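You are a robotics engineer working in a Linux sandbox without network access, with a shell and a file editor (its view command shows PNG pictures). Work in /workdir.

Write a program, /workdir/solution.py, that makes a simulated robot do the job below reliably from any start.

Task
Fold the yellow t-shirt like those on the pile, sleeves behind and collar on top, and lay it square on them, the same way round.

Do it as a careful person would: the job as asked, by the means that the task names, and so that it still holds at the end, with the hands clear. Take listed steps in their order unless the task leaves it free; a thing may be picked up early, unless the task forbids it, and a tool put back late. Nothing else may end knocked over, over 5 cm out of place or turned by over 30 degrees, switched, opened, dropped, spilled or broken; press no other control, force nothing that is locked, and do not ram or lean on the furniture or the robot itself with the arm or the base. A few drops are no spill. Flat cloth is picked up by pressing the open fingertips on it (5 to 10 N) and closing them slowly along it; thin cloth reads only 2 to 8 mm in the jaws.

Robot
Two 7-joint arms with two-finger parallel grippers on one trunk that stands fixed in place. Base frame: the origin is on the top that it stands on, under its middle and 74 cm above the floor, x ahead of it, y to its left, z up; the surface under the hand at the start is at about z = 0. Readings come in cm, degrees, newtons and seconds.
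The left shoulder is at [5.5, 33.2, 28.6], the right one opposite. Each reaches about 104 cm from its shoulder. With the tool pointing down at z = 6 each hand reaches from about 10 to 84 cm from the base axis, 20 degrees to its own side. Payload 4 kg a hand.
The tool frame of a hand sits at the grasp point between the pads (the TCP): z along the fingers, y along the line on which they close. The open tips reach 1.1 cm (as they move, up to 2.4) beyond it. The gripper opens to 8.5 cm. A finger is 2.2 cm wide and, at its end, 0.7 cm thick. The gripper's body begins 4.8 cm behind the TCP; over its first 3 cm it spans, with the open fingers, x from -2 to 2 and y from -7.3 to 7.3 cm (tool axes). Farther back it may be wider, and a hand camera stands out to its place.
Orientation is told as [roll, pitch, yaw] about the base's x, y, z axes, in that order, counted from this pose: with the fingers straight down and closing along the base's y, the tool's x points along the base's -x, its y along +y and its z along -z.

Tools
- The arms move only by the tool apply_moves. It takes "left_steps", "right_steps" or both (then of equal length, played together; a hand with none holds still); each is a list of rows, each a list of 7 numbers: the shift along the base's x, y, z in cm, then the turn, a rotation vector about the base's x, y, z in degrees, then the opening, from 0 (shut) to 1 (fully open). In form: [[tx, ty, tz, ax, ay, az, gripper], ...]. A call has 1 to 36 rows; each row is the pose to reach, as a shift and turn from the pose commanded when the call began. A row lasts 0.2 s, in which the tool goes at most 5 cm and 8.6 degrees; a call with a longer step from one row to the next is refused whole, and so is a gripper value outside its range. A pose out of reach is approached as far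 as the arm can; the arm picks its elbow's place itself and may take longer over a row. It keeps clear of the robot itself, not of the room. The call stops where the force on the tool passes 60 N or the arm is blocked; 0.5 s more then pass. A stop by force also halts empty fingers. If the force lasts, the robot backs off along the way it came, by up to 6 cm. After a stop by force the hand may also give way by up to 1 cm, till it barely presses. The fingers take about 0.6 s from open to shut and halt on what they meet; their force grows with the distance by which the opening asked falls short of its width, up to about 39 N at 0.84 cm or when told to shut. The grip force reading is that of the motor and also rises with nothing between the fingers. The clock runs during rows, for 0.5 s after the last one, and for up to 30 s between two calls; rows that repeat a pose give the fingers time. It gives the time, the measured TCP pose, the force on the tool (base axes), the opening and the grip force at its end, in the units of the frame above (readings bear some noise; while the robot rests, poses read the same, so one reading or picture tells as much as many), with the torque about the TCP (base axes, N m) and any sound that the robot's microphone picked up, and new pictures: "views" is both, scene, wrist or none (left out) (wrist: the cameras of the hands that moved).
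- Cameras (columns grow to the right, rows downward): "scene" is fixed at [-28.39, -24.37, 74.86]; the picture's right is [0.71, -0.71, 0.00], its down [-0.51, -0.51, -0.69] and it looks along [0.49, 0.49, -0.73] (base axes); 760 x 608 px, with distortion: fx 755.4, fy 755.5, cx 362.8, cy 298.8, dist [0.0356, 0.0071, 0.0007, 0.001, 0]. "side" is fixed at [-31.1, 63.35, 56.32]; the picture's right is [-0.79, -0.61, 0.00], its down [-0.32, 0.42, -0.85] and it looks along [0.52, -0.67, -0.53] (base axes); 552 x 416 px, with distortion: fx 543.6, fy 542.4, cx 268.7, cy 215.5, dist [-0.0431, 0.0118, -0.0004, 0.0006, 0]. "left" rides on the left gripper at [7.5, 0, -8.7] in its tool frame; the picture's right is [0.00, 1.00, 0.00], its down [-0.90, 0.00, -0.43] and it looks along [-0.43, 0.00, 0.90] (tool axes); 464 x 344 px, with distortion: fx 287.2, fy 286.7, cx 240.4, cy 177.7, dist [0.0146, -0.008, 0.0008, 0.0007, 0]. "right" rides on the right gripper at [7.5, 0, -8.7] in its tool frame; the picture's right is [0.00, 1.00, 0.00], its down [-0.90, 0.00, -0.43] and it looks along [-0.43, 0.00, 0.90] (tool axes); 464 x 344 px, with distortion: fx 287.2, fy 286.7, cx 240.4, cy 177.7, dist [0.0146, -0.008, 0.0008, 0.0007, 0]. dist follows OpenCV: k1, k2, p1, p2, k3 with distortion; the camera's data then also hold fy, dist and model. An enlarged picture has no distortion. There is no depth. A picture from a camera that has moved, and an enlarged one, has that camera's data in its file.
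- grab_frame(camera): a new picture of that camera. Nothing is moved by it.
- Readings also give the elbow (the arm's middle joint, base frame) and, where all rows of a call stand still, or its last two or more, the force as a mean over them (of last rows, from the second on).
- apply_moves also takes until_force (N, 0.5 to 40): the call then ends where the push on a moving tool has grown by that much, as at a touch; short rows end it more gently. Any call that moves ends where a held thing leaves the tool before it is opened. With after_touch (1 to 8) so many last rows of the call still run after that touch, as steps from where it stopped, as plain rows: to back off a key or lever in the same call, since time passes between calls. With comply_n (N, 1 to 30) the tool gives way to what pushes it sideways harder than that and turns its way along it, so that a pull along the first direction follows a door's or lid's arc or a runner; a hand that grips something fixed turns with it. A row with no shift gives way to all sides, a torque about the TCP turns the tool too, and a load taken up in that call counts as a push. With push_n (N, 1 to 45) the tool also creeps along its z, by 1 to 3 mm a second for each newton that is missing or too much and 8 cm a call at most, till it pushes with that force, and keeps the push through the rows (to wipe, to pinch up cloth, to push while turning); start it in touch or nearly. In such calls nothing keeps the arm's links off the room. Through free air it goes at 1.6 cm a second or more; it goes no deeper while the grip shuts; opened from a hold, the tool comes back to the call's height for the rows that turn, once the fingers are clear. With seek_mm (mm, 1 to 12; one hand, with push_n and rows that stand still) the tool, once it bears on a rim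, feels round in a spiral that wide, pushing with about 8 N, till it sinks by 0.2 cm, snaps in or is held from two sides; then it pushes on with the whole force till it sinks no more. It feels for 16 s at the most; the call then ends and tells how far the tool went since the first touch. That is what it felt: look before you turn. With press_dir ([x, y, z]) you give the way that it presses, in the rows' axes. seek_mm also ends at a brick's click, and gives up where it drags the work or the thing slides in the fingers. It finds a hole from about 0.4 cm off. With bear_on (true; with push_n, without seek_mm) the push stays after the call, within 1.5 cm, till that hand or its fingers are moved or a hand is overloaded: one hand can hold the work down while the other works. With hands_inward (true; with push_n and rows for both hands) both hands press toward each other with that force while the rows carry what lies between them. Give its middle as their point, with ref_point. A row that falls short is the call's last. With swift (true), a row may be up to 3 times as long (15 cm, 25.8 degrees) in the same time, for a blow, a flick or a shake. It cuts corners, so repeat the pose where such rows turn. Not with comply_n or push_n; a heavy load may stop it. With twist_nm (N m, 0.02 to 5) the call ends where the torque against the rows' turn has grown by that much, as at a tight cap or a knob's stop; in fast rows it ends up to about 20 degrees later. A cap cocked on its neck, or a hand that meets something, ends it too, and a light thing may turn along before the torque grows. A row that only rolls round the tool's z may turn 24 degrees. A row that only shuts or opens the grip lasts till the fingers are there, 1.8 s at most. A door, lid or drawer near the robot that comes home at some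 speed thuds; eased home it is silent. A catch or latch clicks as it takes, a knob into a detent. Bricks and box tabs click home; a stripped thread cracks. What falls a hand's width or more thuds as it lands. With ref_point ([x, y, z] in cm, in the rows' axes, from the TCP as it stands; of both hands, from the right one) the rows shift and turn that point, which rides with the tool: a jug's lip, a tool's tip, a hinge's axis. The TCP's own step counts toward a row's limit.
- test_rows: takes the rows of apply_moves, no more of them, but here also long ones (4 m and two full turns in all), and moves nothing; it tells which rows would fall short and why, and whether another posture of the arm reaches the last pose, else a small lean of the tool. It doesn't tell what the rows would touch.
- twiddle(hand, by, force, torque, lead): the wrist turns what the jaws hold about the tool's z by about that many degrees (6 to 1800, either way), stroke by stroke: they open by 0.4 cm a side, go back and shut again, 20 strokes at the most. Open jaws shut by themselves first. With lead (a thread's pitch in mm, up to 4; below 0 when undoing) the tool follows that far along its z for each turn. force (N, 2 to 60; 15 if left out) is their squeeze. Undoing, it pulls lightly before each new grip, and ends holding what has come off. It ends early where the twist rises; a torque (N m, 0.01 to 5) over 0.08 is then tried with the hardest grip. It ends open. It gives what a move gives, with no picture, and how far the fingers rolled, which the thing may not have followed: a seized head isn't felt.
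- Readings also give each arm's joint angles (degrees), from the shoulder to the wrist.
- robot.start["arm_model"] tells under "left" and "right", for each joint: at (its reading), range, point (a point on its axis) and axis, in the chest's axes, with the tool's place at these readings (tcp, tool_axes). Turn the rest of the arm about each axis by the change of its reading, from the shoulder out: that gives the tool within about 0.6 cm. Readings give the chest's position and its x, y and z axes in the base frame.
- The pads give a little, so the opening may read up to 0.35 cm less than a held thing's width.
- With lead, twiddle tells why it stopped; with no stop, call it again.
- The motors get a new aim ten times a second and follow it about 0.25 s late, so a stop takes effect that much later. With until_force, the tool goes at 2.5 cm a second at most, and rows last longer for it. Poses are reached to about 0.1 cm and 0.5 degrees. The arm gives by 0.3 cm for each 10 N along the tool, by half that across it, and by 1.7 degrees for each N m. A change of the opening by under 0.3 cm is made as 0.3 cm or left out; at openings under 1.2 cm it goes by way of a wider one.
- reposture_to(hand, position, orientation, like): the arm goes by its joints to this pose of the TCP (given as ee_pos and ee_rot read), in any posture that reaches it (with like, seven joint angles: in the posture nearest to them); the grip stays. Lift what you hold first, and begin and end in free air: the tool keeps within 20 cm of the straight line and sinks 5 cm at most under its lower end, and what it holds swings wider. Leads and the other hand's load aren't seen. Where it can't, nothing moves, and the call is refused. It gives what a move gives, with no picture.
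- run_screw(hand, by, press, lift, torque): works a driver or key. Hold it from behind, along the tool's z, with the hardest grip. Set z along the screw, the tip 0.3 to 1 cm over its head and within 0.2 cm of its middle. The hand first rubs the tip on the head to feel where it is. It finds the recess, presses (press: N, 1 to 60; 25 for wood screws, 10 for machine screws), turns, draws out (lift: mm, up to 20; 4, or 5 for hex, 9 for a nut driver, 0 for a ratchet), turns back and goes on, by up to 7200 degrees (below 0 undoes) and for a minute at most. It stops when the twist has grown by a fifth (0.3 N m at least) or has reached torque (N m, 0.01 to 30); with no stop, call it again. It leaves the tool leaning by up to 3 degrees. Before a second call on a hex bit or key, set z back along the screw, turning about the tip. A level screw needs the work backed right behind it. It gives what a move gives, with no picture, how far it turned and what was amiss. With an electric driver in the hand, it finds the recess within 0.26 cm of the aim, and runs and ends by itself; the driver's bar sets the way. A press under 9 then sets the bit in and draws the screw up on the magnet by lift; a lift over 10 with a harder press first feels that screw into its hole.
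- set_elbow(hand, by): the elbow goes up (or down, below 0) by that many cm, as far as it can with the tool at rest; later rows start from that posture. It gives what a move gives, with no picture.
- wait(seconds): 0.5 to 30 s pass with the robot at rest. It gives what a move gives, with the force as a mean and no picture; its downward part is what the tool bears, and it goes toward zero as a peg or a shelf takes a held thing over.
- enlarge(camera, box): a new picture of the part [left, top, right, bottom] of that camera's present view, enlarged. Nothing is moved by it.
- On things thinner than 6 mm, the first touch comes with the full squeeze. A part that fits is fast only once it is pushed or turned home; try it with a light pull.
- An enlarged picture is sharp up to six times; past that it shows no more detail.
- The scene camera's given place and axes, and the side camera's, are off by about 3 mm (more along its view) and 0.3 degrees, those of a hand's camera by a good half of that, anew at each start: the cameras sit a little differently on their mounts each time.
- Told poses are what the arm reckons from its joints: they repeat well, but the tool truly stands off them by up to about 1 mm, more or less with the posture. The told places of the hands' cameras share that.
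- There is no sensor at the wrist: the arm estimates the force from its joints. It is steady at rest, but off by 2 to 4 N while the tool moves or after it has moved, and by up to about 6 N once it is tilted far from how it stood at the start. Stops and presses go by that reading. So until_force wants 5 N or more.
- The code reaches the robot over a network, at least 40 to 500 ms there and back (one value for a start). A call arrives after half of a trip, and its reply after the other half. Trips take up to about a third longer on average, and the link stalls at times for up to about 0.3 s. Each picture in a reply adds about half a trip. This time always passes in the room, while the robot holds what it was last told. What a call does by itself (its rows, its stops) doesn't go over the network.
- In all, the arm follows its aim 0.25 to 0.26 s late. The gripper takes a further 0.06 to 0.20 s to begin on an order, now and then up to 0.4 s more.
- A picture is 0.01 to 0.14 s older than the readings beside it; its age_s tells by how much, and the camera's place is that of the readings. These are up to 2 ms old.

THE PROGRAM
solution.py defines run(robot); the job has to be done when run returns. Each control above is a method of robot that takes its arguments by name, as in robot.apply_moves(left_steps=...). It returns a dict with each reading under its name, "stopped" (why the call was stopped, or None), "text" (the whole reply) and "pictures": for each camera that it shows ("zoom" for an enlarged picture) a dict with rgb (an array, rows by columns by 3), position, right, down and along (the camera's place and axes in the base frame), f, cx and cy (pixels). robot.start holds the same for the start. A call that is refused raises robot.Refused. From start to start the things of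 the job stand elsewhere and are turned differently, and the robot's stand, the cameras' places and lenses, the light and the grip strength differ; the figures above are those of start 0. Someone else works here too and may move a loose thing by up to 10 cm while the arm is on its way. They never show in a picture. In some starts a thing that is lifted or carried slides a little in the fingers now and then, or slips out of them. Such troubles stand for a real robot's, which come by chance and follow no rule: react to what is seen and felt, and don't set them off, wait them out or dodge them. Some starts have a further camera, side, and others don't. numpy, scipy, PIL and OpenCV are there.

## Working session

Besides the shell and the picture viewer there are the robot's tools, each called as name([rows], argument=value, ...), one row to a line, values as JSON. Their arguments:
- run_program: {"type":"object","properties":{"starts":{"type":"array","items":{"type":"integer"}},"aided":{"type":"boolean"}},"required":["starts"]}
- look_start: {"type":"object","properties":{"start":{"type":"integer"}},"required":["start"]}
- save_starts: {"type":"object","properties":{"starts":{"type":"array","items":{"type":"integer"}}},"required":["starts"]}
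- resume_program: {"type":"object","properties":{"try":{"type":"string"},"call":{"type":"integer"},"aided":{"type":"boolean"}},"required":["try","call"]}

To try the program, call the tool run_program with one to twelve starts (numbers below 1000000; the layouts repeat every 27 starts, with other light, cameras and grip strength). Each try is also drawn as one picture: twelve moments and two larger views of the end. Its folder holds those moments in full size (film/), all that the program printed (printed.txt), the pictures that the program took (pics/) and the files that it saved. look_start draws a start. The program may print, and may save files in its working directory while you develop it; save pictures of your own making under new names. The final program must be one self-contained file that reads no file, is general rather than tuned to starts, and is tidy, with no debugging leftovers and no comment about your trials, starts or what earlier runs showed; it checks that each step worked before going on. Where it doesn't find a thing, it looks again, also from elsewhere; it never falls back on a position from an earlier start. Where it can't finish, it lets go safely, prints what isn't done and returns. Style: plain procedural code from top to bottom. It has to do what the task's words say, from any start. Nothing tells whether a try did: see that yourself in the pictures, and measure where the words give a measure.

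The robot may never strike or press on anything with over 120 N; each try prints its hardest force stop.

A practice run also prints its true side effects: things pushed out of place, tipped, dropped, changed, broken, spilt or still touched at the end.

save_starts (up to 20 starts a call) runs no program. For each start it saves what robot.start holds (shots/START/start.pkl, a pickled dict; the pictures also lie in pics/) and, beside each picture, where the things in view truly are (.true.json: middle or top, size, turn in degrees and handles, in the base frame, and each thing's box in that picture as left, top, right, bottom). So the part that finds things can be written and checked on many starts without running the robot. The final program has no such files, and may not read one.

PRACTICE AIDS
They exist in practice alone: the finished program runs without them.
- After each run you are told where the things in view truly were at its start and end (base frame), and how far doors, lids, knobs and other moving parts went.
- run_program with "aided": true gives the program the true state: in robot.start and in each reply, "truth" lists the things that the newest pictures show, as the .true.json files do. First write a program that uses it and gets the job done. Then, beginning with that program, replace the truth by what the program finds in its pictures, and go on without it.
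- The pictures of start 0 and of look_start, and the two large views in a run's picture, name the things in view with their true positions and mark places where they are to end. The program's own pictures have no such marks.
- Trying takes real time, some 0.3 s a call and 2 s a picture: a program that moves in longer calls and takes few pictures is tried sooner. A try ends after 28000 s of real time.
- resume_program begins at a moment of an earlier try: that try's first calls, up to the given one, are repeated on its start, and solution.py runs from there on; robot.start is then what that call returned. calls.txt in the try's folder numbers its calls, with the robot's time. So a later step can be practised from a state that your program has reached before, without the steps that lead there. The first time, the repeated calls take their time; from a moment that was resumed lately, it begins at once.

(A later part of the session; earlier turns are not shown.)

```bash
cd /workdir; cat dev/plans.py
```

```text
from see import *

# ---------------------------------------------------------------- the grips of each step

LENGTH = 38.5                          # of the spread shirt, from hem to collar
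SHOULDER = 35.8                        # from the hem to the shoulder, 9 cm from the middle
BODY = 14.0                            # half its width
SPAN = 22.0                            # half its width over the sleeves
SLEEVE_LINE = 26.0                     # from the hem to where the shirt doubles over when it hangs by its sleeves
FOLD_AT = np.array([9.0, 8.0])         # from the middle to a side fold, at the sleeve and at the hem
SIDES = np.array([1, -1])              # left and right, looking toward the collar


def can_pinch(points):
    """Whether places lie far enough from the edges of the pile and the table for a pinch."""
    return (np.abs(off_pile(points) - 0.5) > 3) & (free_around(points) > 2)


def over_pile(path):
    """A path that is raised where it begins on the pile or passes it."""
    path[0, 2] += ground(path[0, :2])
    path[1:, 2] = np.maximum(path[1:, 2], 0.8 + room["pile"]["top"] * np.clip((5.2 - off_pile(path[1:, :2])) / 2.5, 0, 1))
    return path


def arc(start, end, height, last):
    angles = np.linspace(0, np.pi, 7)
    return over_pile(at_height(start + (end - start) * (1 - np.cos(angles))[:, None] / 2, 0.1 + last * angles / np.pi + height * np.sin(angles)))


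def lay_choices(frame, tips, closings):
    """Hang the shirt up by its sleeves, then draw it out on the table with its hem at the frame."""
    def grip(side, tip, closing, ahead, span):
        places = spot(frame, ahead + np.array([-1.5, -2.5, 10.5, 24.5]), side * np.array([span, span, SPAN, SPAN]))
        places = np.r_[tip + np.array([0, 0.2, 0.5])[:, None] * (places[0] - side * 4 * across(frame[1]) - tip), places]
        return {"path": over_pile(at_height(places, [0.1, 9, 20, 33, 27.5, 14, 1.6])), "closing": closing, "fussy": 3, "pause": 3}

    return [(toll, [grip(*each, ahead, span) for each in zip(SIDES, tips, closings)])
            for toll, ahead, span in ((0, 0, SPAN), (8, 0, SPAN - 2.5), (14, 3, SPAN), (22, 3, SPAN - 2.5))]


def spread_choices(shirt, frame, drag):
    """Swing the hem over, so that the collar part falls open, and draw it back."""
    reach = min(np.median(ends_at(shirt, frame, np.arange(-12, 13, 2))[:, 0]), SLEEVE_LINE + 1)
    corners, choices = np.median(edges_at(shirt, frame, np.arange(2, 6)), axis=0), []
    for toll, insets, swing, short in ((0, (2, 2), 114, 0), (4, (2, 2), 103, 0), (5, (4.5, 4.5), 114, 0), (9, (4.5, 4.5), 103, 0),
                                       (18, (3, 7), 100, 0), (18, (7, 3), 100, 0), (28, (6, 6), 95, 3)):
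        angles, asides = np.radians(np.linspace(0, swing, 6)[1:]), corners - insets * SIDES
        along = np.r_[0, reach - 1.2 - (reach - 3.8) * np.cos(angles), reach - 1.2, np.array([15, 3.5, -3, -5]) + np.array([0.5, 0.8, 1, 1]) * (6 - drag + short)]
        heights = np.r_[0.1, (reach - 3.8) * np.sin(angles), reach + 2, reach + 0.7, 13, 4.5, 0.8]
        choices.append((toll, [{"path": over_pile(at_height(pinch + along[:, None] * frame[1], heights)), "closing": heading(frame[1]), "fussy": 24,
                                "wipe": -2 * frame[1]} for pinch in spot(frame, ends_at(shirt, frame, asides)[:, 1] + 0.6, asides)]))
    return choices


def pull_choices(shirt, frame, length):
    """Draw the shoulders or, with a length below 0, the hem along the table, to take out pleats and tucks."""
    way, choices = np.sign(length) * frame[1], []
    shifts = np.array([0.2, 0.7, abs(length) + 0.2, abs(length) + 1.2])[:, None] * way
    for toll, aside in zip((0, 6, 6), (9, 12, 7) if length > 0 else (12, 9, 7)):
        edges = spot(frame, ends_at(shirt, frame, aside * SIDES)[:, int(length < 0)], aside * SIDES)
        if free_around(edges + length * frame[1]).min() > 0:
            choices.append((toll, [{"path": over_pile(at_height(edge - way + shifts, [0.1, 2.5, 2.8, 0.8])), "closing": heading(way), "fussy": 8,
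                                    "wipe": 1.5 * way} for edge in edges]))
    return choices


def side_choices(shirt, frame, side, widths):
    """Turn over the sleeve and the hem's corner, whichever lie beyond the folds at the given distances from the middle; no choices if neither does."""
    along, aside = within(frame, shirt["area"])
    edges = np.array([(side * aside[part]).max() for part in (along > 15, along < 12)])
    needed = np.flatnonzero(edges - widths > 2.4)
    inner = shirt["area"][(cKDTree(shirt["outline"]).query(shirt["area"])[0] > 0.5) & can_pinch(shirt["area"])]
    along, aside = within(frame, inner)
    aside, inward, choices = side * aside, -side * across(frame[1]), []
    for toll, sleeve_in, corner_up in ((0, 0, 0), (8, 2.5, 0), (8, 0, 3.5), (18, 4.5, 3.5), (25, 0, 7)) if len(needed) else ():
        sleeve = (along > 15) & (aside < aside[along > 15].max() - sleeve_in + 0.01)
        sleeve &= aside > aside[sleeve].max() - 0.8
        sleeve = np.flatnonzero(sleeve)[np.argsort(along[sleeve])[sleeve.sum() // 2]]
        corner = np.where(along < 12, aside - 0.8 * np.abs(along - 1.6 - corner_up), -NEVER).argmax()
        toll += 4 * max(edges[1] - 1.5 - aside[corner], 0) + max(along[corner] - 3 - corner_up, 0)
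        pinches, travels = inner[[sleeve, corner]], np.maximum(2 * (aside[[sleeve, corner]] - widths - 1.1), 3)
        choices.append((toll, [{"path": arc(pinches[k], pinches[k] + travels[k] * inward, 0.45 * travels[k] + 0.3, (1.3, 0.8)[k]),
                                "closing": heading(inward), "fussy": 50, "wipe": 3.5 * inward} for k in needed]))
    return choices


def half_choices(shirt, frame):
    """Turn the hem over onto the shoulders."""
    edges = edges_at(shirt, frame, [1.5, 2.5]).mean(0)
    offsets = SIDES * max(np.ptp(edges) / 2 - 2.2, 6)
    pinches = spot(frame, ends_at(shirt, frame, edges.mean() + offsets)[:, 1] + 1, edges.mean() + offsets)
    ends = spot(frame, LENGTH - 7, np.median(edges_at(shirt, frame, np.arange(24, 33)), axis=0).mean() + 1.03 * offsets)
    return [(toll, [{"path": arc(pinch, end, height, 1.5), "closing": heading(frame[1]), "fussy": 50, "wipe": 3.5 * frame[1]} for pinch, end in zip(pinches, ends)])
            for toll, height in ((0, 15.5), (15, 11))]


def pile_grips(way, pinches, offsets, end, turn_over, lean_over):
    """Lift the folded shirt by the edge from which it reaches along `way`, going that way by `lean_over`, and lay that edge at the frame `end`."""
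    spin = wrapped(heading(-end[1] if turn_over else end[1]) - heading(way))
    middle = np.mean(pinches - offsets[:, None] * across(way), axis=0) + lean_over * way
    shares = np.linspace(0, 1, 3 + int(max(np.linalg.norm(spot(end, 23, 0) - middle) / 8, abs(spin) / 25)))
    top, base, grips = room["pile"]["top"], ground(pinches.mean(0) + 9 * way), []
    for pinch, offset in zip(pinches, offsets):
        lift = at_height(pinch + np.array([0, 0.33, 0.8])[:, None] * lean_over * way, base + np.array([0.3, 11, 19]))
        flight = middle + shares[:, None] * (spot(end, 23, 0) - middle) + offset * across(toward(heading(way) + spin * shares))
        landing = at_height(spot(end, [22.5, 18, 12, 7.3, 3.9], -offset if turn_over else offset), top + np.array([18.4, 16, 12, 7, 1.3]))
        grips.append({"path": np.r_[lift, at_height(flight, top + 24), landing], "closing": heading(way), "fussy": 200, "opening": 0.5,
                      "spin": spin * np.r_[0, 0, 0, shares, np.ones(5)], "wipe": -3 * end[1], "pause": len(shares) + 2})
    return grips


def easiest(choices, limit=NEVER / 2):
    """Of several sets of grips, each with a toll, the cost and the plan of the one that costs least."""
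    best = (NEVER, None)
    for toll, grips in choices:
        cost, plan = plan_grips(grips, min(best[0], limit) - toll)
        best = min(best, (cost + toll, plan), key=lambda pair: pair[0])
    return best


# ---------------------------------------------------------------- choosing where to work

def chart_reach():
    """Note for each hand how well it can work at each place, on the table and above it."""
    steps = np.arange(-MAP, MAP, 3.0)
    places = np.stack(np.meshgrid(steps, steps, [0.0, 15.0, 30.0], indexing="ij"), -1)
    leans = np.r_[[(0, 0)], 15 * toward(np.arange(0, 360, 90)), 30 * toward(np.arange(0, 360, 60))]
    for hand in HANDS:
        outward = places - now[hand]["model"]["shoulder"]
        reach = now[hand]["reach"] = np.full(places.shape[:-1], 20.0)
        usable = (free_around(places[..., :2]) > -9) & (np.linalg.norm(outward, axis=-1) < 100)
        for lean in leans:
            toll = (lean ** 2).sum() / 200
            open_cells = usable & (reach > toll + 1)
            tool = leaning(lean, heading(outward[open_cells])[:, None, None] + np.array([90, 180, 270]))
            tcp = places[open_cells][:, None, None] - tip_length(0) * tool[..., 2]
            joints, miss = postures_for(hand, tcp, tool, np.array([[0], [-50], [50]]))
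            cost = posture_cost(hand, joints, miss, balls(hand, joints)).min((1, 2))
            reach[open_cells] = np.minimum(reach[open_cells], cost + toll)
        reach += 3 * ndimage.distance_transform_edt(reach >= 20, sampling=(1, 1, 5))


def rough_cost(paths):
    """A quick guess at what two hands' paths (..., hand, point, xyz) cost, whichever hand takes which."""
    cells = np.moveaxis((paths + (MAP, MAP, 0)) / (3, 3, 15), -1, 0)
    reach = np.array([ndimage.map_coordinates(now[hand]["reach"], cells, order=1, mode="nearest") for hand in HANDS])
    left, right = (reach.max(-1) + reach.mean(-1)) / 2
    shoulders = [now[hand]["model"]["shoulder"][:2] for hand in HANDS]
    costs = []
    for first, second in ((0, 1), (1, 0)):
        tips = paths[..., first, :, :2], paths[..., second, :, :2]
        apart = unit(unit(shoulders[0] - tips[0]) - unit(shoulders[1] - tips[1]))
        crossed = (1 - (apart * unit(tips[0] - tips[1])).sum(-1)).max(-1)
        costs.append(left[..., first] + right[..., second] + 8 * crossed)
    return np.minimum(*costs)


def moved(points, poses, pivot):
    """Points after they were turned about a pivot and brought to poses (x, y, turn); heights stay."""
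    ways = toward(poses[..., 2]).reshape(poses.shape[:-1] + (1,) * (points.ndim - 1) + (2,))
    offsets = points[..., :2] - pivot
    places = poses[..., :2].reshape(ways.shape) + offsets[..., :1] * ways + offsets[..., 1:] * across(ways)
    return places if points.shape[-1] == 2 else at_height(places, points[..., 2])


def best_pose(poses, guesses, true_cost, tries):
    """Try the poses with the lowest guessed costs, passing over the neighbours of poor ones, then step on from the best while that pays."""
    def apart(pose):
        return np.linalg.norm(poses[:, :2] - pose[:2], axis=1) + np.abs(poses[:, 2] - pose[2]) / 3 + np.abs(poses[:, 3:] - pose[3:]).sum(1)

    best, guesses = (NEVER, None), guesses.copy()
    for tried in range(tries):
        i = guesses.argmin()
        if guesses[i] >= NEVER or tried > 8 + best[0] ** 2 / 50:
            break
        cost = true_cost(poses[i], best[0])
        best = min(best, (cost, poses[i]), key=lambda pair: pair[0])
        guesses += (6 if cost > best[0] + 5 or cost >= NEVER else 1.5) * np.exp(-(apart(poses[i]) / 7) ** 2)
        guesses[i] = NEVER
    steps = np.array([(0, 0, 8, 0), (0, 0, 23, 0), (4, 0, 0, 0), (0, 4, 0, 0), (2, 2, 0, 0), (2, -2, 0, 0)])[:, :poses.shape[1]]
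    before = NEVER
    while best[0] < before - 0.5:
        before = best[0]
        for step in np.r_[steps, -steps]:
            i = apart(best[1] + step).argmin()
            if guesses[i] < NEVER:
                guesses[i] = NEVER
                best = min(best, (true_cost(poses[i], best[0]), poses[i]), key=lambda pair: pair[0])
    return best


def usual_shirt(frame, length, half):
    """The shirt as it should lie in a frame, folded to a length and a half width."""
    along, aside = np.meshgrid(np.arange(0, length, 0.4), np.arange(-SPAN, SPAN, 0.4))
    widths = np.minimum(np.interp(along[0], [21, 23.5, 30, 34, LENGTH], [BODY, 18.5, SPAN, 12, 4]), half)
    rim = np.r_[np.c_[along[0], widths], np.c_[along[0], -widths][::-1], np.c_[np.zeros(60), np.linspace(-widths[0], widths[0], 60)]]
    return {"area": spot(frame, along, aside)[np.abs(aside) < widths], "outline": spot(frame, *rim.T)}


def usual_steps(frame, drag):
    """The choices of grips for all steps on the table, for a shirt that is laid `drag` ahead of the frame and spread into it."""
    laid = (spot(frame, drag, 0), frame[1])
    return [spread_choices(usual_shirt(laid, SLEEVE_LINE, SPAN), laid, drag),
            lay_choices(laid, spot(laid, 7, SIDES * 10), [heading(frame[1])] * 2)[:2],
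            half_choices(usual_shirt(frame, LENGTH, FOLD_AT.mean()), frame),
            *(side_choices(usual_shirt(frame, LENGTH, SPAN), frame, side, FOLD_AT) for side in SIDES)]


def choose_frame():
    """Where and which way round the shirt can be spread and folded with both hands: its frames when laid and when spread."""
    steps = np.arange(-75.0, 76, 2)
    poses = np.stack(np.meshgrid(steps, steps, np.arange(0.0, 360, 7.5), [6.0, 9.5]), -1).reshape(-1, 4)        # x, y, turn and drag
    poses = poses[bare_around(poses[:, :2]) > 9]
    pivot = np.array([LENGTH / 2, 0])
    strip, flanks, sleeves, shoulders = (np.array([(along, side * aside) for along, aside in half for side in SIDES]) for half in (
        [(along, 9) for along in range(0, 41, 4)] + [(0, 2), (LENGTH + 2, 2)], [(along, BODY) for along in range(0, 35, 4)],
        [(23, 18), (27, 21), (31, 22), (34, 18)], [(LENGTH - 1, 3), (SHOULDER, 8), (34, 13), (32, 18)]))

    def frame_at(pose, ahead=0):
        return moved(np.array([ahead, 0]), pose, pivot), toward(pose[2])

    def squeeze(poses):
        core, edge, tips, fall = (moved(part, poses, pivot) for part in (strip, flanks, sleeves, shoulders))
        fall = fall + (poses[..., 3:] * toward(poses[..., 2]))[..., None, :]
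        return sum(weight * (np.maximum(lack, 0) ** power).sum(-1) for weight, lack, power in (
            (1, 3 - bare_around(core), 2), (1, 2.5 - free_around(edge), 2), (0.5, 2 - free_around(tips), 2), (0.4, 1 - bare_around(fall), 2),
            (2, 3 - off_pile(edge), 1), (1, 3.5 - off_pile(tips), 1))) + (poses[..., 3] - 6) / 2

    def true_cost(pose, limit):
        cost = squeeze(pose)
        for choices in sorted(usual_steps(frame_at(pose), pose[3]), key=lambda choices: -rough_cost(paths_of(choices[0][1]))):
            cost += easiest(choices, min(limit + 5 - cost, 95))[0] if cost < NEVER else 0
        now['dbg'].append((pose, cost))  # DEBUG
        return cost

    poses = poses[np.argsort(squeeze(poses))[:20000]]
    guesses = squeeze(poses)
    for drag in np.unique(poses[:, 3]):
        alike = poses[poses[:, 3] == drag]
        guesses[poses[:, 3] == drag] += sum(rough_cost(moved(paths_of(choices[0][1]), alike - (0, 0, alike[0, 2], 0), alike[0, :2]))
                                            for choices in usual_steps(frame_at(alike[0]), drag))
    now['dbg'] = []; now['guess'] = (poses, guesses, squeeze)  # DEBUG
    cost, pose = best_pose(poses, guesses, true_cost, 200)
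    if cost >= NEVER:
        raise Trouble("there is no room to spread the shirt")
    return frame_at(pose, pose[3]), frame_at(pose)


def slid(shirt, pose):
    """The shirt as it would lie with its middle at a pose."""
    pivot = shirt["area"].mean(0)
    return dict(shirt, way=toward(heading(shirt["way"]) + pose[2]), **{part: moved(shirt[part], pose, pivot) for part in ("area", "outline")})


def plan_slide(shirt, choices_of, fixed_end):
    """Poses (x, y, turn) through which to slide the shirt, to one where its grips can be done; None if there is none."""
    pivot = shirt["area"].mean(0)
    steps, turns = np.arange(-70.0, 71, 2), np.arange(-195.0, 196, 15)
    poses = np.stack(np.meshgrid(steps + pivot[0] % 2, steps + pivot[1] % 2, turns, indexing="ij"), -1)
    start = np.linalg.norm(poses - (*pivot, 0), axis=-1).argmin()
    cells, poses = np.arange(poses[..., 0].size).reshape(poses.shape[:-1]), poses.reshape(-1, 3)
    spare = bare_around(poses[:, :2])
    spare[spare > 3] = bare_around(moved(shirt["outline"][::10], poses[spare > 3], pivot)).min(-1)
    spare[bare_around(poses[:, :2]) <= 3] = -9
    press = np.moveaxis(at_height(poses[:, :2] + MAP, 0) / 3, -1, 0)
    reach = np.min([ndimage.map_coordinates(now[hand]["reach"], press, order=1, mode="nearest") for hand in HANDS], axis=0)
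    toll = 1 + np.maximum(2.5 - spare, 0) ** 3 / 3 + reach / 4
    rows, columns, lengths = [], [], []
    for step in ((1, 0, 0), (0, 1, 0), (1, 1, 0), (1, -1, 0), (0, 0, 1), (1, 0, 1), (1, 0, -1), (0, 1, 1), (0, 1, -1)):
        rows.append(cells[1:-1, 1:-1, 1:-1].ravel())
        columns.append(np.roll(cells, step, (0, 1, 2))[1:-1, 1:-1, 1:-1].ravel())
        lengths.append(np.linalg.norm(step) * (toll[rows[-1]] + toll[columns[-1]]))
    graph = sparse.csr_matrix((np.concatenate(lengths), (np.concatenate(rows), np.concatenate(columns))), (cells.size,) * 2)
    effort, before = sparse.csgraph.dijkstra(graph, False, start, return_predecessors=True)
    effort = effort / 25 + 2 * np.maximum(2 - spare, 0) ** 2
    goals = np.flatnonzero(effort < effort.min() + 30)
    paths = paths_of(choices_of(shirt)[0][1])
    if fixed_end:
        pinches = moved(paths[:, :1], poses[goals], pivot)
        ends = np.broadcast_to(paths[:, -1:], pinches.shape)
        twist = wrapped(heading(np.diff(pinches, axis=1)) - heading(np.diff(ends, axis=1)))[:, 0, 0]
        effort[goals] += (twist / 50) ** 2 + np.linalg.norm((pinches - ends).mean(1)[:, 0], axis=1) / 7
        guesses = rough_cost(np.concatenate([pinches, ends], 2))
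    else:
        guesses = rough_cost(moved(paths, poses[goals], pivot))

    def true_cost(pose, limit):
        cost = effort[np.abs(poses - pose).sum(1).argmin()]
        return cost + easiest(choices_of(slid(shirt, pose)), min(limit + 5 - cost, 80))[0]

    cost, goal = best_pose(poses[goals], effort[goals] + guesses, true_cost, 45)
    if cost >= NEVER:
        return None
    route = [np.abs(poses - goal).sum(1).argmin()]
    while route[-1] != start:
        route.append(before[route[-1]])
    note('slide plan', [], round(cost, 1), round(effort[route[0]], 1), poses[route[-1]].round(), goal.round(), spare[route].min().round(1))
    route = ndimage.uniform_filter1d(poses[route[::-1]], 3, axis=0, mode="nearest")
    return np.r_[[poses[start]], route[2:-2:2], [goal]]
```

```bash
cd /workdir; cat dev/job.py
```

```text
from plans import *

# ---------------------------------------------------------------- looking

def ring(centre, radius, height=0.0):
    return at_height(centre + np.r_[[(0, 0)], radius * toward(np.arange(0, 360, 45))], height)


def survey():
    """Look all round for the wall and the table's edges; gives the rough places of the shirt and the pile."""
    robot, own = now["robot"], []
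    first = [seen_by(camera, robot.start) for camera in robot.start["pictures"]]
    set_fingers(HANDS, AJAR)
    body = np.concatenate([room["posts"]] + [np.c_[balls(hand, joints_now(hand)), RADII] for hand in HANDS])
    normals = toward(np.arange(0, 360, 22.5))
    room["walls"] = (normals, (body[:, :2] @ normals.T + body[:, 3:]).max(0) + 4)    # till the wall is known, the arms stay drawn in
    for ways, lead in (((45, 315, 225, 135), 2.5), ((90, 0, 270, 180), 1.2)):
        for way in ways:
            own += look_at(at_height([far * toward(way + aside) for far in (15, 30, 45, 60) for aside in range(-40, 41, 20)], 0), 66, 0.1)
        wall = find_wall(first + own, lead)
        if wall:
            break
    else:
        raise Trouble("the wall behind the table doesn't show")
    room["walls"] = (wall[0][None], np.array([wall[1]]))
    note('wall', [], round(heading(wall[0])), wall[1], np.round(now['dbg']))
    yellow, light, blind = map_table(own)
    for _ in range(3):
        note('survey', [], len(blind), blind.mean(0).round() if len(blind) else 0, peak_of(yellow), peak_of(light))
        if len(blind) > 120:
            own += look_at(at_height(blind[::len(blind) // 20], 0), 55, 0.2)
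            yellow, light, blind = map_table(own)
    return peak_of(yellow), peak_of(light)


def find_pile(guess):
    """Measure the pile from a picture and, the first time, its height by touch."""
    used, top = [], room.get("pile", {}).get("top")
    for radius in (15, 15, 24, 32):
        pictures = look_at(ring(guess, radius, 3), min(2.4 * radius, 55), used=used)
        used += pictures
        pile = pictures and pile_outline(pictures[0], guess, (top or 4) - 0.9)
        if pile and top is None:
            room["pile"] = dict(pile, top=4)
            top = press_on({"path": at_height([pile["middle"]] * 2, [6, 4]), "closing": heading(pile["way"]), "press": 0.8, "fussy": 1}, 5)
            pile = pile_outline(pictures[0], pile["middle"], top - 0.9)
        if pile and np.linalg.norm(pile["middle"] - guess) < radius - 9:
            room["pile"] = dict(pile, top=top)
            note('pile', [], pile['middle'].round(1), round(heading(pile['way']), 1), pile['size'].round(1), round(top, 2), now.get('Wh'))
            return
        guess = pile["middle"] if pile else guess
    raise Trouble("the pile doesn't show")


def find_shirt(expected, way, height, used=()):
    """The shirt as it lies now, looked for round the expected points and then farther afield; `way` is about that of its collar."""
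    used, centre = list(used), (expected.min(0) + expected.max(0)) / 2
    for attempt in range(5):
        rim = expected[(expected @ toward(np.arange(0, 360, 30)).T).argmax(0)]
        rim = rim + (3 + 2 * attempt) * unit(rim - centre)
        targets = at_height(np.r_[rim, (rim + centre) / 2], 0)
        distance = 14 + 1.4 * np.linalg.norm(rim - centre, axis=1).max()
        pictures = look_at(targets, distance, used=used)
        shirt = pictures and shirt_in(pictures, centre, height)
        if shirt and 25 < len(shirt["hidden"]) and np.linalg.norm(shirt["area"].mean(0) - centre) < 8:
            pictures += look_at(np.r_[targets, at_height(shirt["hidden"][::len(shirt["hidden"]) // 24], 0)], distance, used=used + pictures)
            shirt = shirt_in(pictures, centre, height)
        used += pictures
        if shirt:
            slant = np.linalg.norm(pictures[0]["position"][:2] - shirt["area"].mean(0)) / pictures[0]["position"][2]
            note('shirt', [], len(pictures), shirt['area'].mean(0).round(1), round(len(shirt['area']) * CELL ** 2), 'hidden', len(shirt['hidden']), 'slant', round(slant, 2))
            if (len(shirt["hidden"]) <= 25 + 25 * attempt) and slant < 0.5 + 0.15 * attempt:
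                keep('look', dict(shirt, way=way, pictures=pictures))  # DEBUG
                return dict(shirt, way=way, pictures=used)
            expected = shirt["outline"]
            centre = (expected.min(0) + expected.max(0)) / 2
        else:
            expected = centre + (expected - centre) * 1.4
    raise Trouble("the shirt doesn't show whole")


# ---------------------------------------------------------------- handling cloth

def pinch_and_path(grip):
    """The goals that bring the open fingers down on a grip, and those along its path, with its pause for the cloth to hang still."""
    down = [fingertips_at(grip["path"][0] + z * UP, grip["tools"][0], grip.get("opening", AJAR)) for z in (3, 1.2, 0)]
    return down, [fingertips_at(tip, tool, grip.get("press", 0)) for k, (tip, tool) in enumerate(zip(grip["path"], grip["tools"]))
                  for _ in range(6 if k == grip.get("pause") else 1)]


def approach(choices):
    """Bring the hands over the easiest of the choices of grips that the arms get through; gives the plan."""
    for attempt in range(5):
        cost, plan = easiest(choices)
        note('plan', [], round(cost, 1), {h: (np.round(p['path'][0], 1).tolist(), np.round(p['tools'][0][:, 2], 2).tolist(), round(heading(p['tools'][0][:, 1]) - p['closing']) % 180) for h, p in (plan or {}).items()})
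        if plan is None:
            raise Trouble("the hands can't reach")
        goals = {hand: grip["joints"] for hand, grip in plan.items()}
        if len(plan) == 1:
            (hand, grip), = plan.items()
            goals[OTHER[hand]] = out_of_the_way(OTHER[hand], grip["bodies"])
        if take_postures(goals):
            if shortfall({hand: sum(pinch_and_path(grip), []) for hand, grip in plan.items()}) < 0.5 + attempt:
                return plan
            now["missed"] += [grip["joints"] for grip in plan.values()]
            tried = [id(grip["path"]) for grip in plan.values()]
            choices = [(toll + 15 * (id(grips[0]["path"]) in tried), grips) for toll, grips in choices]
    raise Trouble("the arms find no way to the shirt")


def follow(legs, speed):
    """Move through the goals and tell how many were passed; one goal that an arm just can't reach is left out."""
    done, count = 0, len(next(iter(legs.values())))
    for left_out in (1, 0):
        if done == count or move({hand: leg[done:] for hand, leg in legs.items()}, speed):
            return count
        done += sum(np.linalg.norm([goal[0] - aim_now(hand)[0] for goal in leg[done:]], axis=1) for hand, leg in legs.items()).argmin()
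        if now["reply"]["stopped"]:
            break
        done += left_out
    return done


def withdraw(wipes):
    """Open the hands a little, stroke the pinched cloth flat by the given shifts, and lift them clear."""
    legs = {}
    for hand, wipe in wipes.items():
        tcp, tool = aim_now(hand)
        opening, end = max(AJAR, now[hand]["opening"]), tcp + at_height(wipe, 0.6)
        legs[hand] = [(tcp, tool, opening), (tcp + at_height(0.6 * wipe, 0.1), tool, opening), (end, tool, opening),
                      (end + 2 * UP, tool, opening), (end + max(HOVER + 3.5 - end[2], 6) * UP, tool, AJAR)]
    follow(legs, 3)


def holding(plan):
    """Whether the jaws are as far apart as the layers of each grip keep them."""
    return all(grip.get("thickness", 0.06) < now["reply"][hand + "_opening"] < 1.6 for hand, grip in plan.items())


def carry(choices, shirt):
    """Pinch the shirt, take it along the grips' paths and let go; tells whether that was done. What slips on the way is put back."""
    if time.time() - now['t0'] > 4200: raise Trouble('too slow')  # DEBUG
    plan = approach(choices)
    hand = next(iter(plan))
    if shirt and has_moved(shirt, seen_by(hand, now["robot"].grab_frame(camera=hand)), plan[hand]["path"][0, :2]):
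        return False
    legs = {hand: pinch_and_path(grip)[1] for hand, grip in plan.items()}
    move({hand: pinch_and_path(grip)[0] for hand, grip in plan.items()}, 2.5)
    move({hand: [(aim_now(hand)[0] + 0.08 * UP, aim_now(hand)[1], 0)] for hand in plan})
    count = len(legs[hand]) - 1
    #FINAL done = follow({hand: leg[1:] for hand, leg in legs.items()}, 3.5) if holding(plan) else 0
    done = (filmed if now.get("film") else follow)({hand: leg[1:] for hand, leg in legs.items()}, 3.5) if holding(plan) else 0  # DEBUG
    if count - 2 <= done < count:
        done += follow({hand: leg[done + 1:] for hand, leg in legs.items()}, 3.5)
    if 0 < done < count:
        follow({hand: leg[done:0:-1] + [(leg[0][0] + UP, *leg[0][1:])] for hand, leg in legs.items()}, 3.5)
    withdraw({hand: grip["wipe"] if "wipe" in grip and done == count else np.zeros(2) for hand, grip in plan.items()})
    note('carried', [], done == count, done, count)
    return done == count


def press_on(grip, force):
    """Set the open fingertips down on something and, along the grip's path, slide it; gives the height of the touch."""
    (hand, grip), = approach([(0, [grip])]).items()
    start, tool, opening = grip["path"][0], grip["tools"][0], grip["press"]
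    move({hand: [fingertips_at(at_height(start[:2], 6.5), tool, opening)]})
    table_level = fingertips_at(at_height(start[:2], 0), tool, opening)
    move({hand: [table_level]}, 1, until_force=force)
    height = now["reply"][hand + "_ee_pos"][2] - table_level[0][2]
    if np.ptp(grip["path"][:, :2], axis=0).any() or np.any(grip.get("spin", 0)):
        follow({hand: [fingertips_at(at_height(tip[:2], height - 0.05), tool, opening) for tip, tool in zip(grip["path"][1:], grip["tools"][1:])]}, 2.5)
    withdraw({hand: np.zeros(2)})
    return height


def within_reach(shirt, choices_of, bearable, fixed_end):
    """Slide the shirt, if its grips cost more than is bearable, to where both hands can do them; gives the shirt as it then lies."""
    for attempt in range(6):
        cost = easiest(choices_of(shirt))[0]
        note('reach', [], round(cost, 1))
        if cost < bearable + 12 * attempt:
            break
        route = plan_slide(shirt, choices_of, fixed_end)
        if route is None or np.abs(route[-1] - route[0]).max() < 1:
            break
        for count in range(len(route), 1, -1):
            grip = {"path": at_height(route[:count, :2], 1.0), "spin": route[:count, 2], "closing": 0, "press": 0.8, "fussy": 1}
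            if plan_grips([grip])[0] < 15 + 2 * count:
                break
        press_on(grip, 7)
        shirt = slid(shirt, route[count - 1])
        shirt = find_shirt(shirt["outline"], shirt["way"], shirt["height"])
    return shirt


# ---------------------------------------------------------------- the steps

def patch(frame, low, high, half):
    return spot(frame, [low, low, high, high], np.array([-1, 1, 1, -1]) * half)


def size_of(shirt):
    along, aside = within(frame_of(shirt), shirt["area"])
    return np.percentile(along, 99.9), np.ptp(np.percentile(aside, (0.1, 99.9)))


def sleeve_tips(shirt, frame):
    """The middles of the outermost ends to the left and to the right."""
    aside = within(frame, shirt["area"])[1]
    return np.array([shirt["area"][side * aside > (side * aside).max() - 1.6].mean(0) for side in SIDES])


def lay_out(shirt, frame):
    """Take the shirt by its sleeves and lay it out face down; its collar part is then still doubled over."""
    def choices_of(shirt):
        sleeves = sleeves_in_heap(shirt) if size_of(shirt)[1] < 1.5 * SPAN else None
        return lay_choices(frame, *sleeves or (sleeve_tips(shirt, frame_of(shirt)), [heading(shirt["way"]) + 90] * 2))

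    for _ in range(4):
        if size_of(shirt)[1] < 1.5 * SPAN and sleeves_in_heap(shirt) is None:
            shirt = find_shirt(shirt["outline"], shirt["way"], shirt["height"], shirt["pictures"])
        shirt = within_reach(shirt, choices_of, 16, fixed_end=True)
        note('=== lay', [], now.get('cuff'))
        held = carry(choices_of(shirt), shirt)
        shirt = find_shirt(np.r_[patch(frame, 0, SLEEVE_LINE, BODY), patch(frame, 26, 29, SPAN)] if held else shirt["outline"], frame[1], 0.5)
        length, width = size_of(shirt)
        note('laid', [], round(length, 1), round(width, 1), 'print', round(len(shirt['print']) * CELL ** 2), np.round(within(frame, frame_of(shirt)[0]), 1))
        if width > 1.75 * SPAN and length > SLEEVE_LINE - 4:
            return shirt
    raise Trouble("the shirt isn't laid out")


def spread(shirt, place):
    """Open the doubled collar part."""
    for _ in range(3):
        frame = frame_of(shirt)
        drag = np.clip(within(place, frame[0])[0], 5.5, 11)
        note('=== spread', [], np.round(within(place, frame[0]), 1), round(wrapped(heading(frame[1]) - heading(place[1]))))
        carry(spread_choices(shirt, frame, drag), shirt)
        shirt = find_shirt(np.r_[patch(frame, -drag, LENGTH - drag, BODY), patch(frame, 22 - drag, 32 - drag, SPAN)], frame[1], 0.4)
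        if np.median(ends_at(shirt, frame_of(shirt), np.arange(-12, 13, 2))[:, 0]) > SLEEVE_LINE + 3:
            return shirt
    raise Trouble("the shirt isn't spread")


def shoulders_lack(shirt):
    """By how much the shirt is too short at its two shoulders."""
    return SHOULDER - ends_at(shirt, frame_of(shirt), 9 * SIDES)[:, 0]


def is_tucked(shirt, leeway):
    """Whether the collar doesn't show, or a shoulder falls short by more than the leeway."""
    return neck_of(shirt, frame_of(shirt)) is None or bool(shoulders_lack(shirt).max() > leeway)


def smooth(shirt, place):
    """Pull out pleats and tucks, which show in the outline, by drawing the shirt to and fro about its place."""
    for attempt in range(5):
        frame, lack, tucked = frame_of(shirt), shoulders_lack(shirt).mean(), is_tucked(shirt, 2.5 + attempt / 2)
        ahead = within(place, frame[0])[0]
        note('spread size', [], np.round(size_of(shirt), 1), shoulders_lack(shirt).round(1), neck_of(shirt, frame) is not None, 'ahead', round(ahead, 1))
        lengths = [-6] * bool(tucked and ahead > -2 or ahead > 5)
        lengths += [max(lack + 1.2, -ahead, tucked * (6 - ahead))] * bool(tucked and ahead < 4 or lack > 1 + attempt / 2 or ahead < -2.5)
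        lengths = [length for length in lengths if easiest(pull_choices(shirt, frame, length), 30 + 10 * max(lack, 1))[1]]
        if not lengths:
            break
        note('=== pull', [], round(lengths[0], 1))
        carry(pull_choices(shirt, frame, lengths[0]), shirt)
        shirt = find_shirt(np.r_[shirt["outline"], shirt["outline"] + lengths[0] * frame[1]], frame[1], 0.4)
    return shirt


def flatten(shirt, laid, place):
    """Lay the crumpled shirt out flat and face down, once more if it doesn't come smooth."""
    for _ in range(2):
        shirt = smooth(spread(lay_out(shirt, laid), place), place)
        note('flat size', [], np.round(size_of(shirt), 1), shoulders_lack(shirt).round(1), is_tucked(shirt, 4.5))
        if not is_tucked(shirt, 4.5):
            break
    if shoulders_lack(shirt).mean() > 4 or len(shirt["print"]) * CELL ** 2 > 25:
        raise Trouble("the shirt doesn't lie smooth and face down")
    return shirt


def middle_line(shirt, side, half):
    """The frame through the middles of hem and collar; the hem's is `half` in from the edge opposite to the side."""
    frame = frame_of(shirt)
    edge = np.median(edges_at(shirt, frame, np.arange(2, 9))[:, int(side > 0)])
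    frame = (spot(frame, 0, edge + side * half), frame[1])
    neck = neck_of(shirt, frame)
    note('neck', [], neck is not None and np.round(within(frame, neck), 1))
    return frame if neck is None else (frame[0], unit(neck - frame[0]))


def fold_sides(shirt):
    """Fold each side in, with its sleeve; where the hands can't do that together, they do it one after the other."""
    widths, half = FOLD_AT, np.ptp(np.median(edges_at(shirt, frame_of(shirt), np.arange(2, 9)), axis=0)) / 2
    for side in SIDES[np.argsort(off_pile(sleeve_tips(shirt, frame_of(shirt))))]:
        for attempt in range(4):
            frame = middle_line(shirt, side, half)
            reached = side * edges_at(shirt, frame, np.arange(2, 33, 2))[:, int(side < 0)]
            choices = side_choices(shirt, frame, side, widths)
            if attempt: note('reached', [], reached.round(1))  # DEBUG
            if not choices:
                break
            if attempt == 3:
                raise Trouble("a side isn't folded in")
            note('=== side', [], side, np.round(widths, 1), len(choices[0][1]))
            if easiest(choices, 80)[1]:
                held = carry(choices, shirt)
            else:
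                held = all(carry([(toll, grips[k:k + 1]) for toll, grips in choices], shirt if k == 0 else None) for k in range(len(choices[0][1])))
            shirt = find_shirt(shirt["outline"][side * within(frame, shirt["outline"])[1] < (11 if held else SPAN + 5)], frame[1], 0.6)
        half = np.median(reached[:4])
        widths = FOLD_AT + np.clip(FOLD_AT - [np.median(reached[9:]), half], -2, 2) / 2
    return shirt


def fold_in_half(shirt):
    """Fold the hem up to the shoulders."""
    for _ in range(3):
        shirt = within_reach(shirt, lambda shirt: half_choices(shirt, frame_of(shirt)), 100, fixed_end=False)
        frame = frame_of(shirt)
        note('=== half', [], np.round(size_of(shirt), 1), np.ptp(edges_at(shirt, frame, np.arange(2, 33, 3)), axis=1).round(1))
        held = carry(half_choices(shirt, frame), shirt)
        shirt = find_shirt(patch(frame, LENGTH / 2 - 1 if held else 0, LENGTH + 1, 10), frame[1], 1.2)
        note('stack', [], np.round(size_of(shirt), 1))
        if size_of(shirt)[0] < 0.7 * LENGTH:
            return shirt
    raise Trouble("the shirt isn't folded in half")


def misfit(shirt):
    """How far the shirt reaches beyond the pile at the collar, at the foot, to the left and to the right, and by how many degrees it is turned."""
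    pile = room["pile"]
    along, aside = within((pile["middle"], pile["way"]), shirt["area"])
    beyond = np.percentile([along, -along, aside, -aside], 99.5, axis=1) - np.repeat(pile["size"], 2) / 2
    return beyond, wrapped(heading(frame_of(shirt)[1]) - heading(pile["way"]))


def put_on_pile(shirt):
    """Turn the folded shirt face up onto the pile, and lay it anew while it isn't square on it."""
    def choices_of(shirt):
        frame, pile, length = frame_of(shirt), room["pile"], np.clip(size_of(shirt)[0], 18, 21)
        turn_over = off_pile(shirt["area"].mean(0)) > 0
        inset = 1 + 0.5 * bool(misses) if turn_over else max(misfit(shirt)[0][1] + 0.7, 1)        # on the pile, the pinch has to lie within its edge
        end = (spot((pile["middle"] + shift, pile["way"]), inset - 1 - length / 2, 0), pile["way"])
        edges = edges_at(shirt, frame, [2, 3, 4]).mean(0)
        asides = edges.mean() + SIDES * max(np.ptp(edges) / 2 - 2.2, 5.6)
        pinches = spot(frame, ends_at(shirt, frame, asides)[:, 1] + inset, asides)
        return [(toll, [dict(grip, thickness=0.06 if misses > 1 else 0.35) for grip in pile_grips(frame[1], pinches, 1.03 * asides, end, turn_over, lean_over)])
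                for toll, lean_over in ((0, 15), (2 if turn_over else 10, 5))]

    shift, layings, misses = np.zeros(2), 0, 0
    while misses < 4:
        if off_pile(shirt["area"].mean(0)) > 0:
            shirt = within_reach(shirt, choices_of, 16, fixed_end=True)
            find_pile(room["pile"]["middle"])
        elif easiest(choices_of(shirt))[1] is None:
            break
        note('=== transfer', [], np.round(size_of(shirt), 1))
        held, pile = carry(choices_of(shirt), shirt), room["pile"]
        shirt = find_shirt(ring(pile["middle"], 13)[:, :2] if held else shirt["outline"], pile["way"] if held else shirt["way"], 1.0)
        if not held or off_pile(shirt["area"].mean(0)) > 0:
            misses += 1
            continue
        beyond, askew = misfit(shirt)
        note('RESULT', [], beyond.round(1), round(askew), np.round(size_of(shirt), 1))
        if np.abs(beyond).max() < 2.2 and np.abs(beyond[::2] + beyond[1::2]).max() < 2.5 and abs(askew) < 6.5:
            return
        offset = spot((0, pile["way"]), beyond[0] - beyond[1], beyond[2] - beyond[3]) / 2
        layings += 1
        if layings == 3 or np.linalg.norm(offset) < 0.5 and abs(askew) < 3 and layings == 2:
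            break
        shift, misses = shift - 0.7 * offset, 0
    raise Trouble("the folded shirt isn't square on the pile")


def let_go():
    """Open the hands and lift those that are low."""
    for hand in HANDS:
        if aim_now(hand)[0][2] < HOVER or now[hand]["opening"] < AJAR:
            withdraw({hand: np.zeros(2)})


def run(robot):
    now.update(robot=robot, reply=robot.start)
    read_arms(robot.start)
    try:
        heap, pile = survey()
        find_pile(pile)
        chart_reach()
        #FINAL laid, place = choose_frame()
        laid, place = cached_frame(choose_frame)  # DEBUG
        note('place', [], spot(place, LENGTH / 2, 0).round(), round(heading(place[1])), round(within(place, laid[0])[0], 1), [round(easiest(g)[0]) for g in usual_steps(place, within(place, laid[0])[0])])
        shirt = find_shirt(ring(heap, 12)[:, :2], place[1], 1.2)
        shirt = flatten(shirt, laid, place)
        shirt = fold_sides(shirt)
        shirt = fold_in_half(shirt)
        put_on_pile(shirt)
    except (Trouble, robot.Refused) as trouble:
        let_go()
        print("Not done:", trouble)
        note('TROUBLE', [], trouble)
    except Exception:  # DEBUG
        note('CRASH', [], traceback.format_exc()[-900:])  # DEBUG
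```

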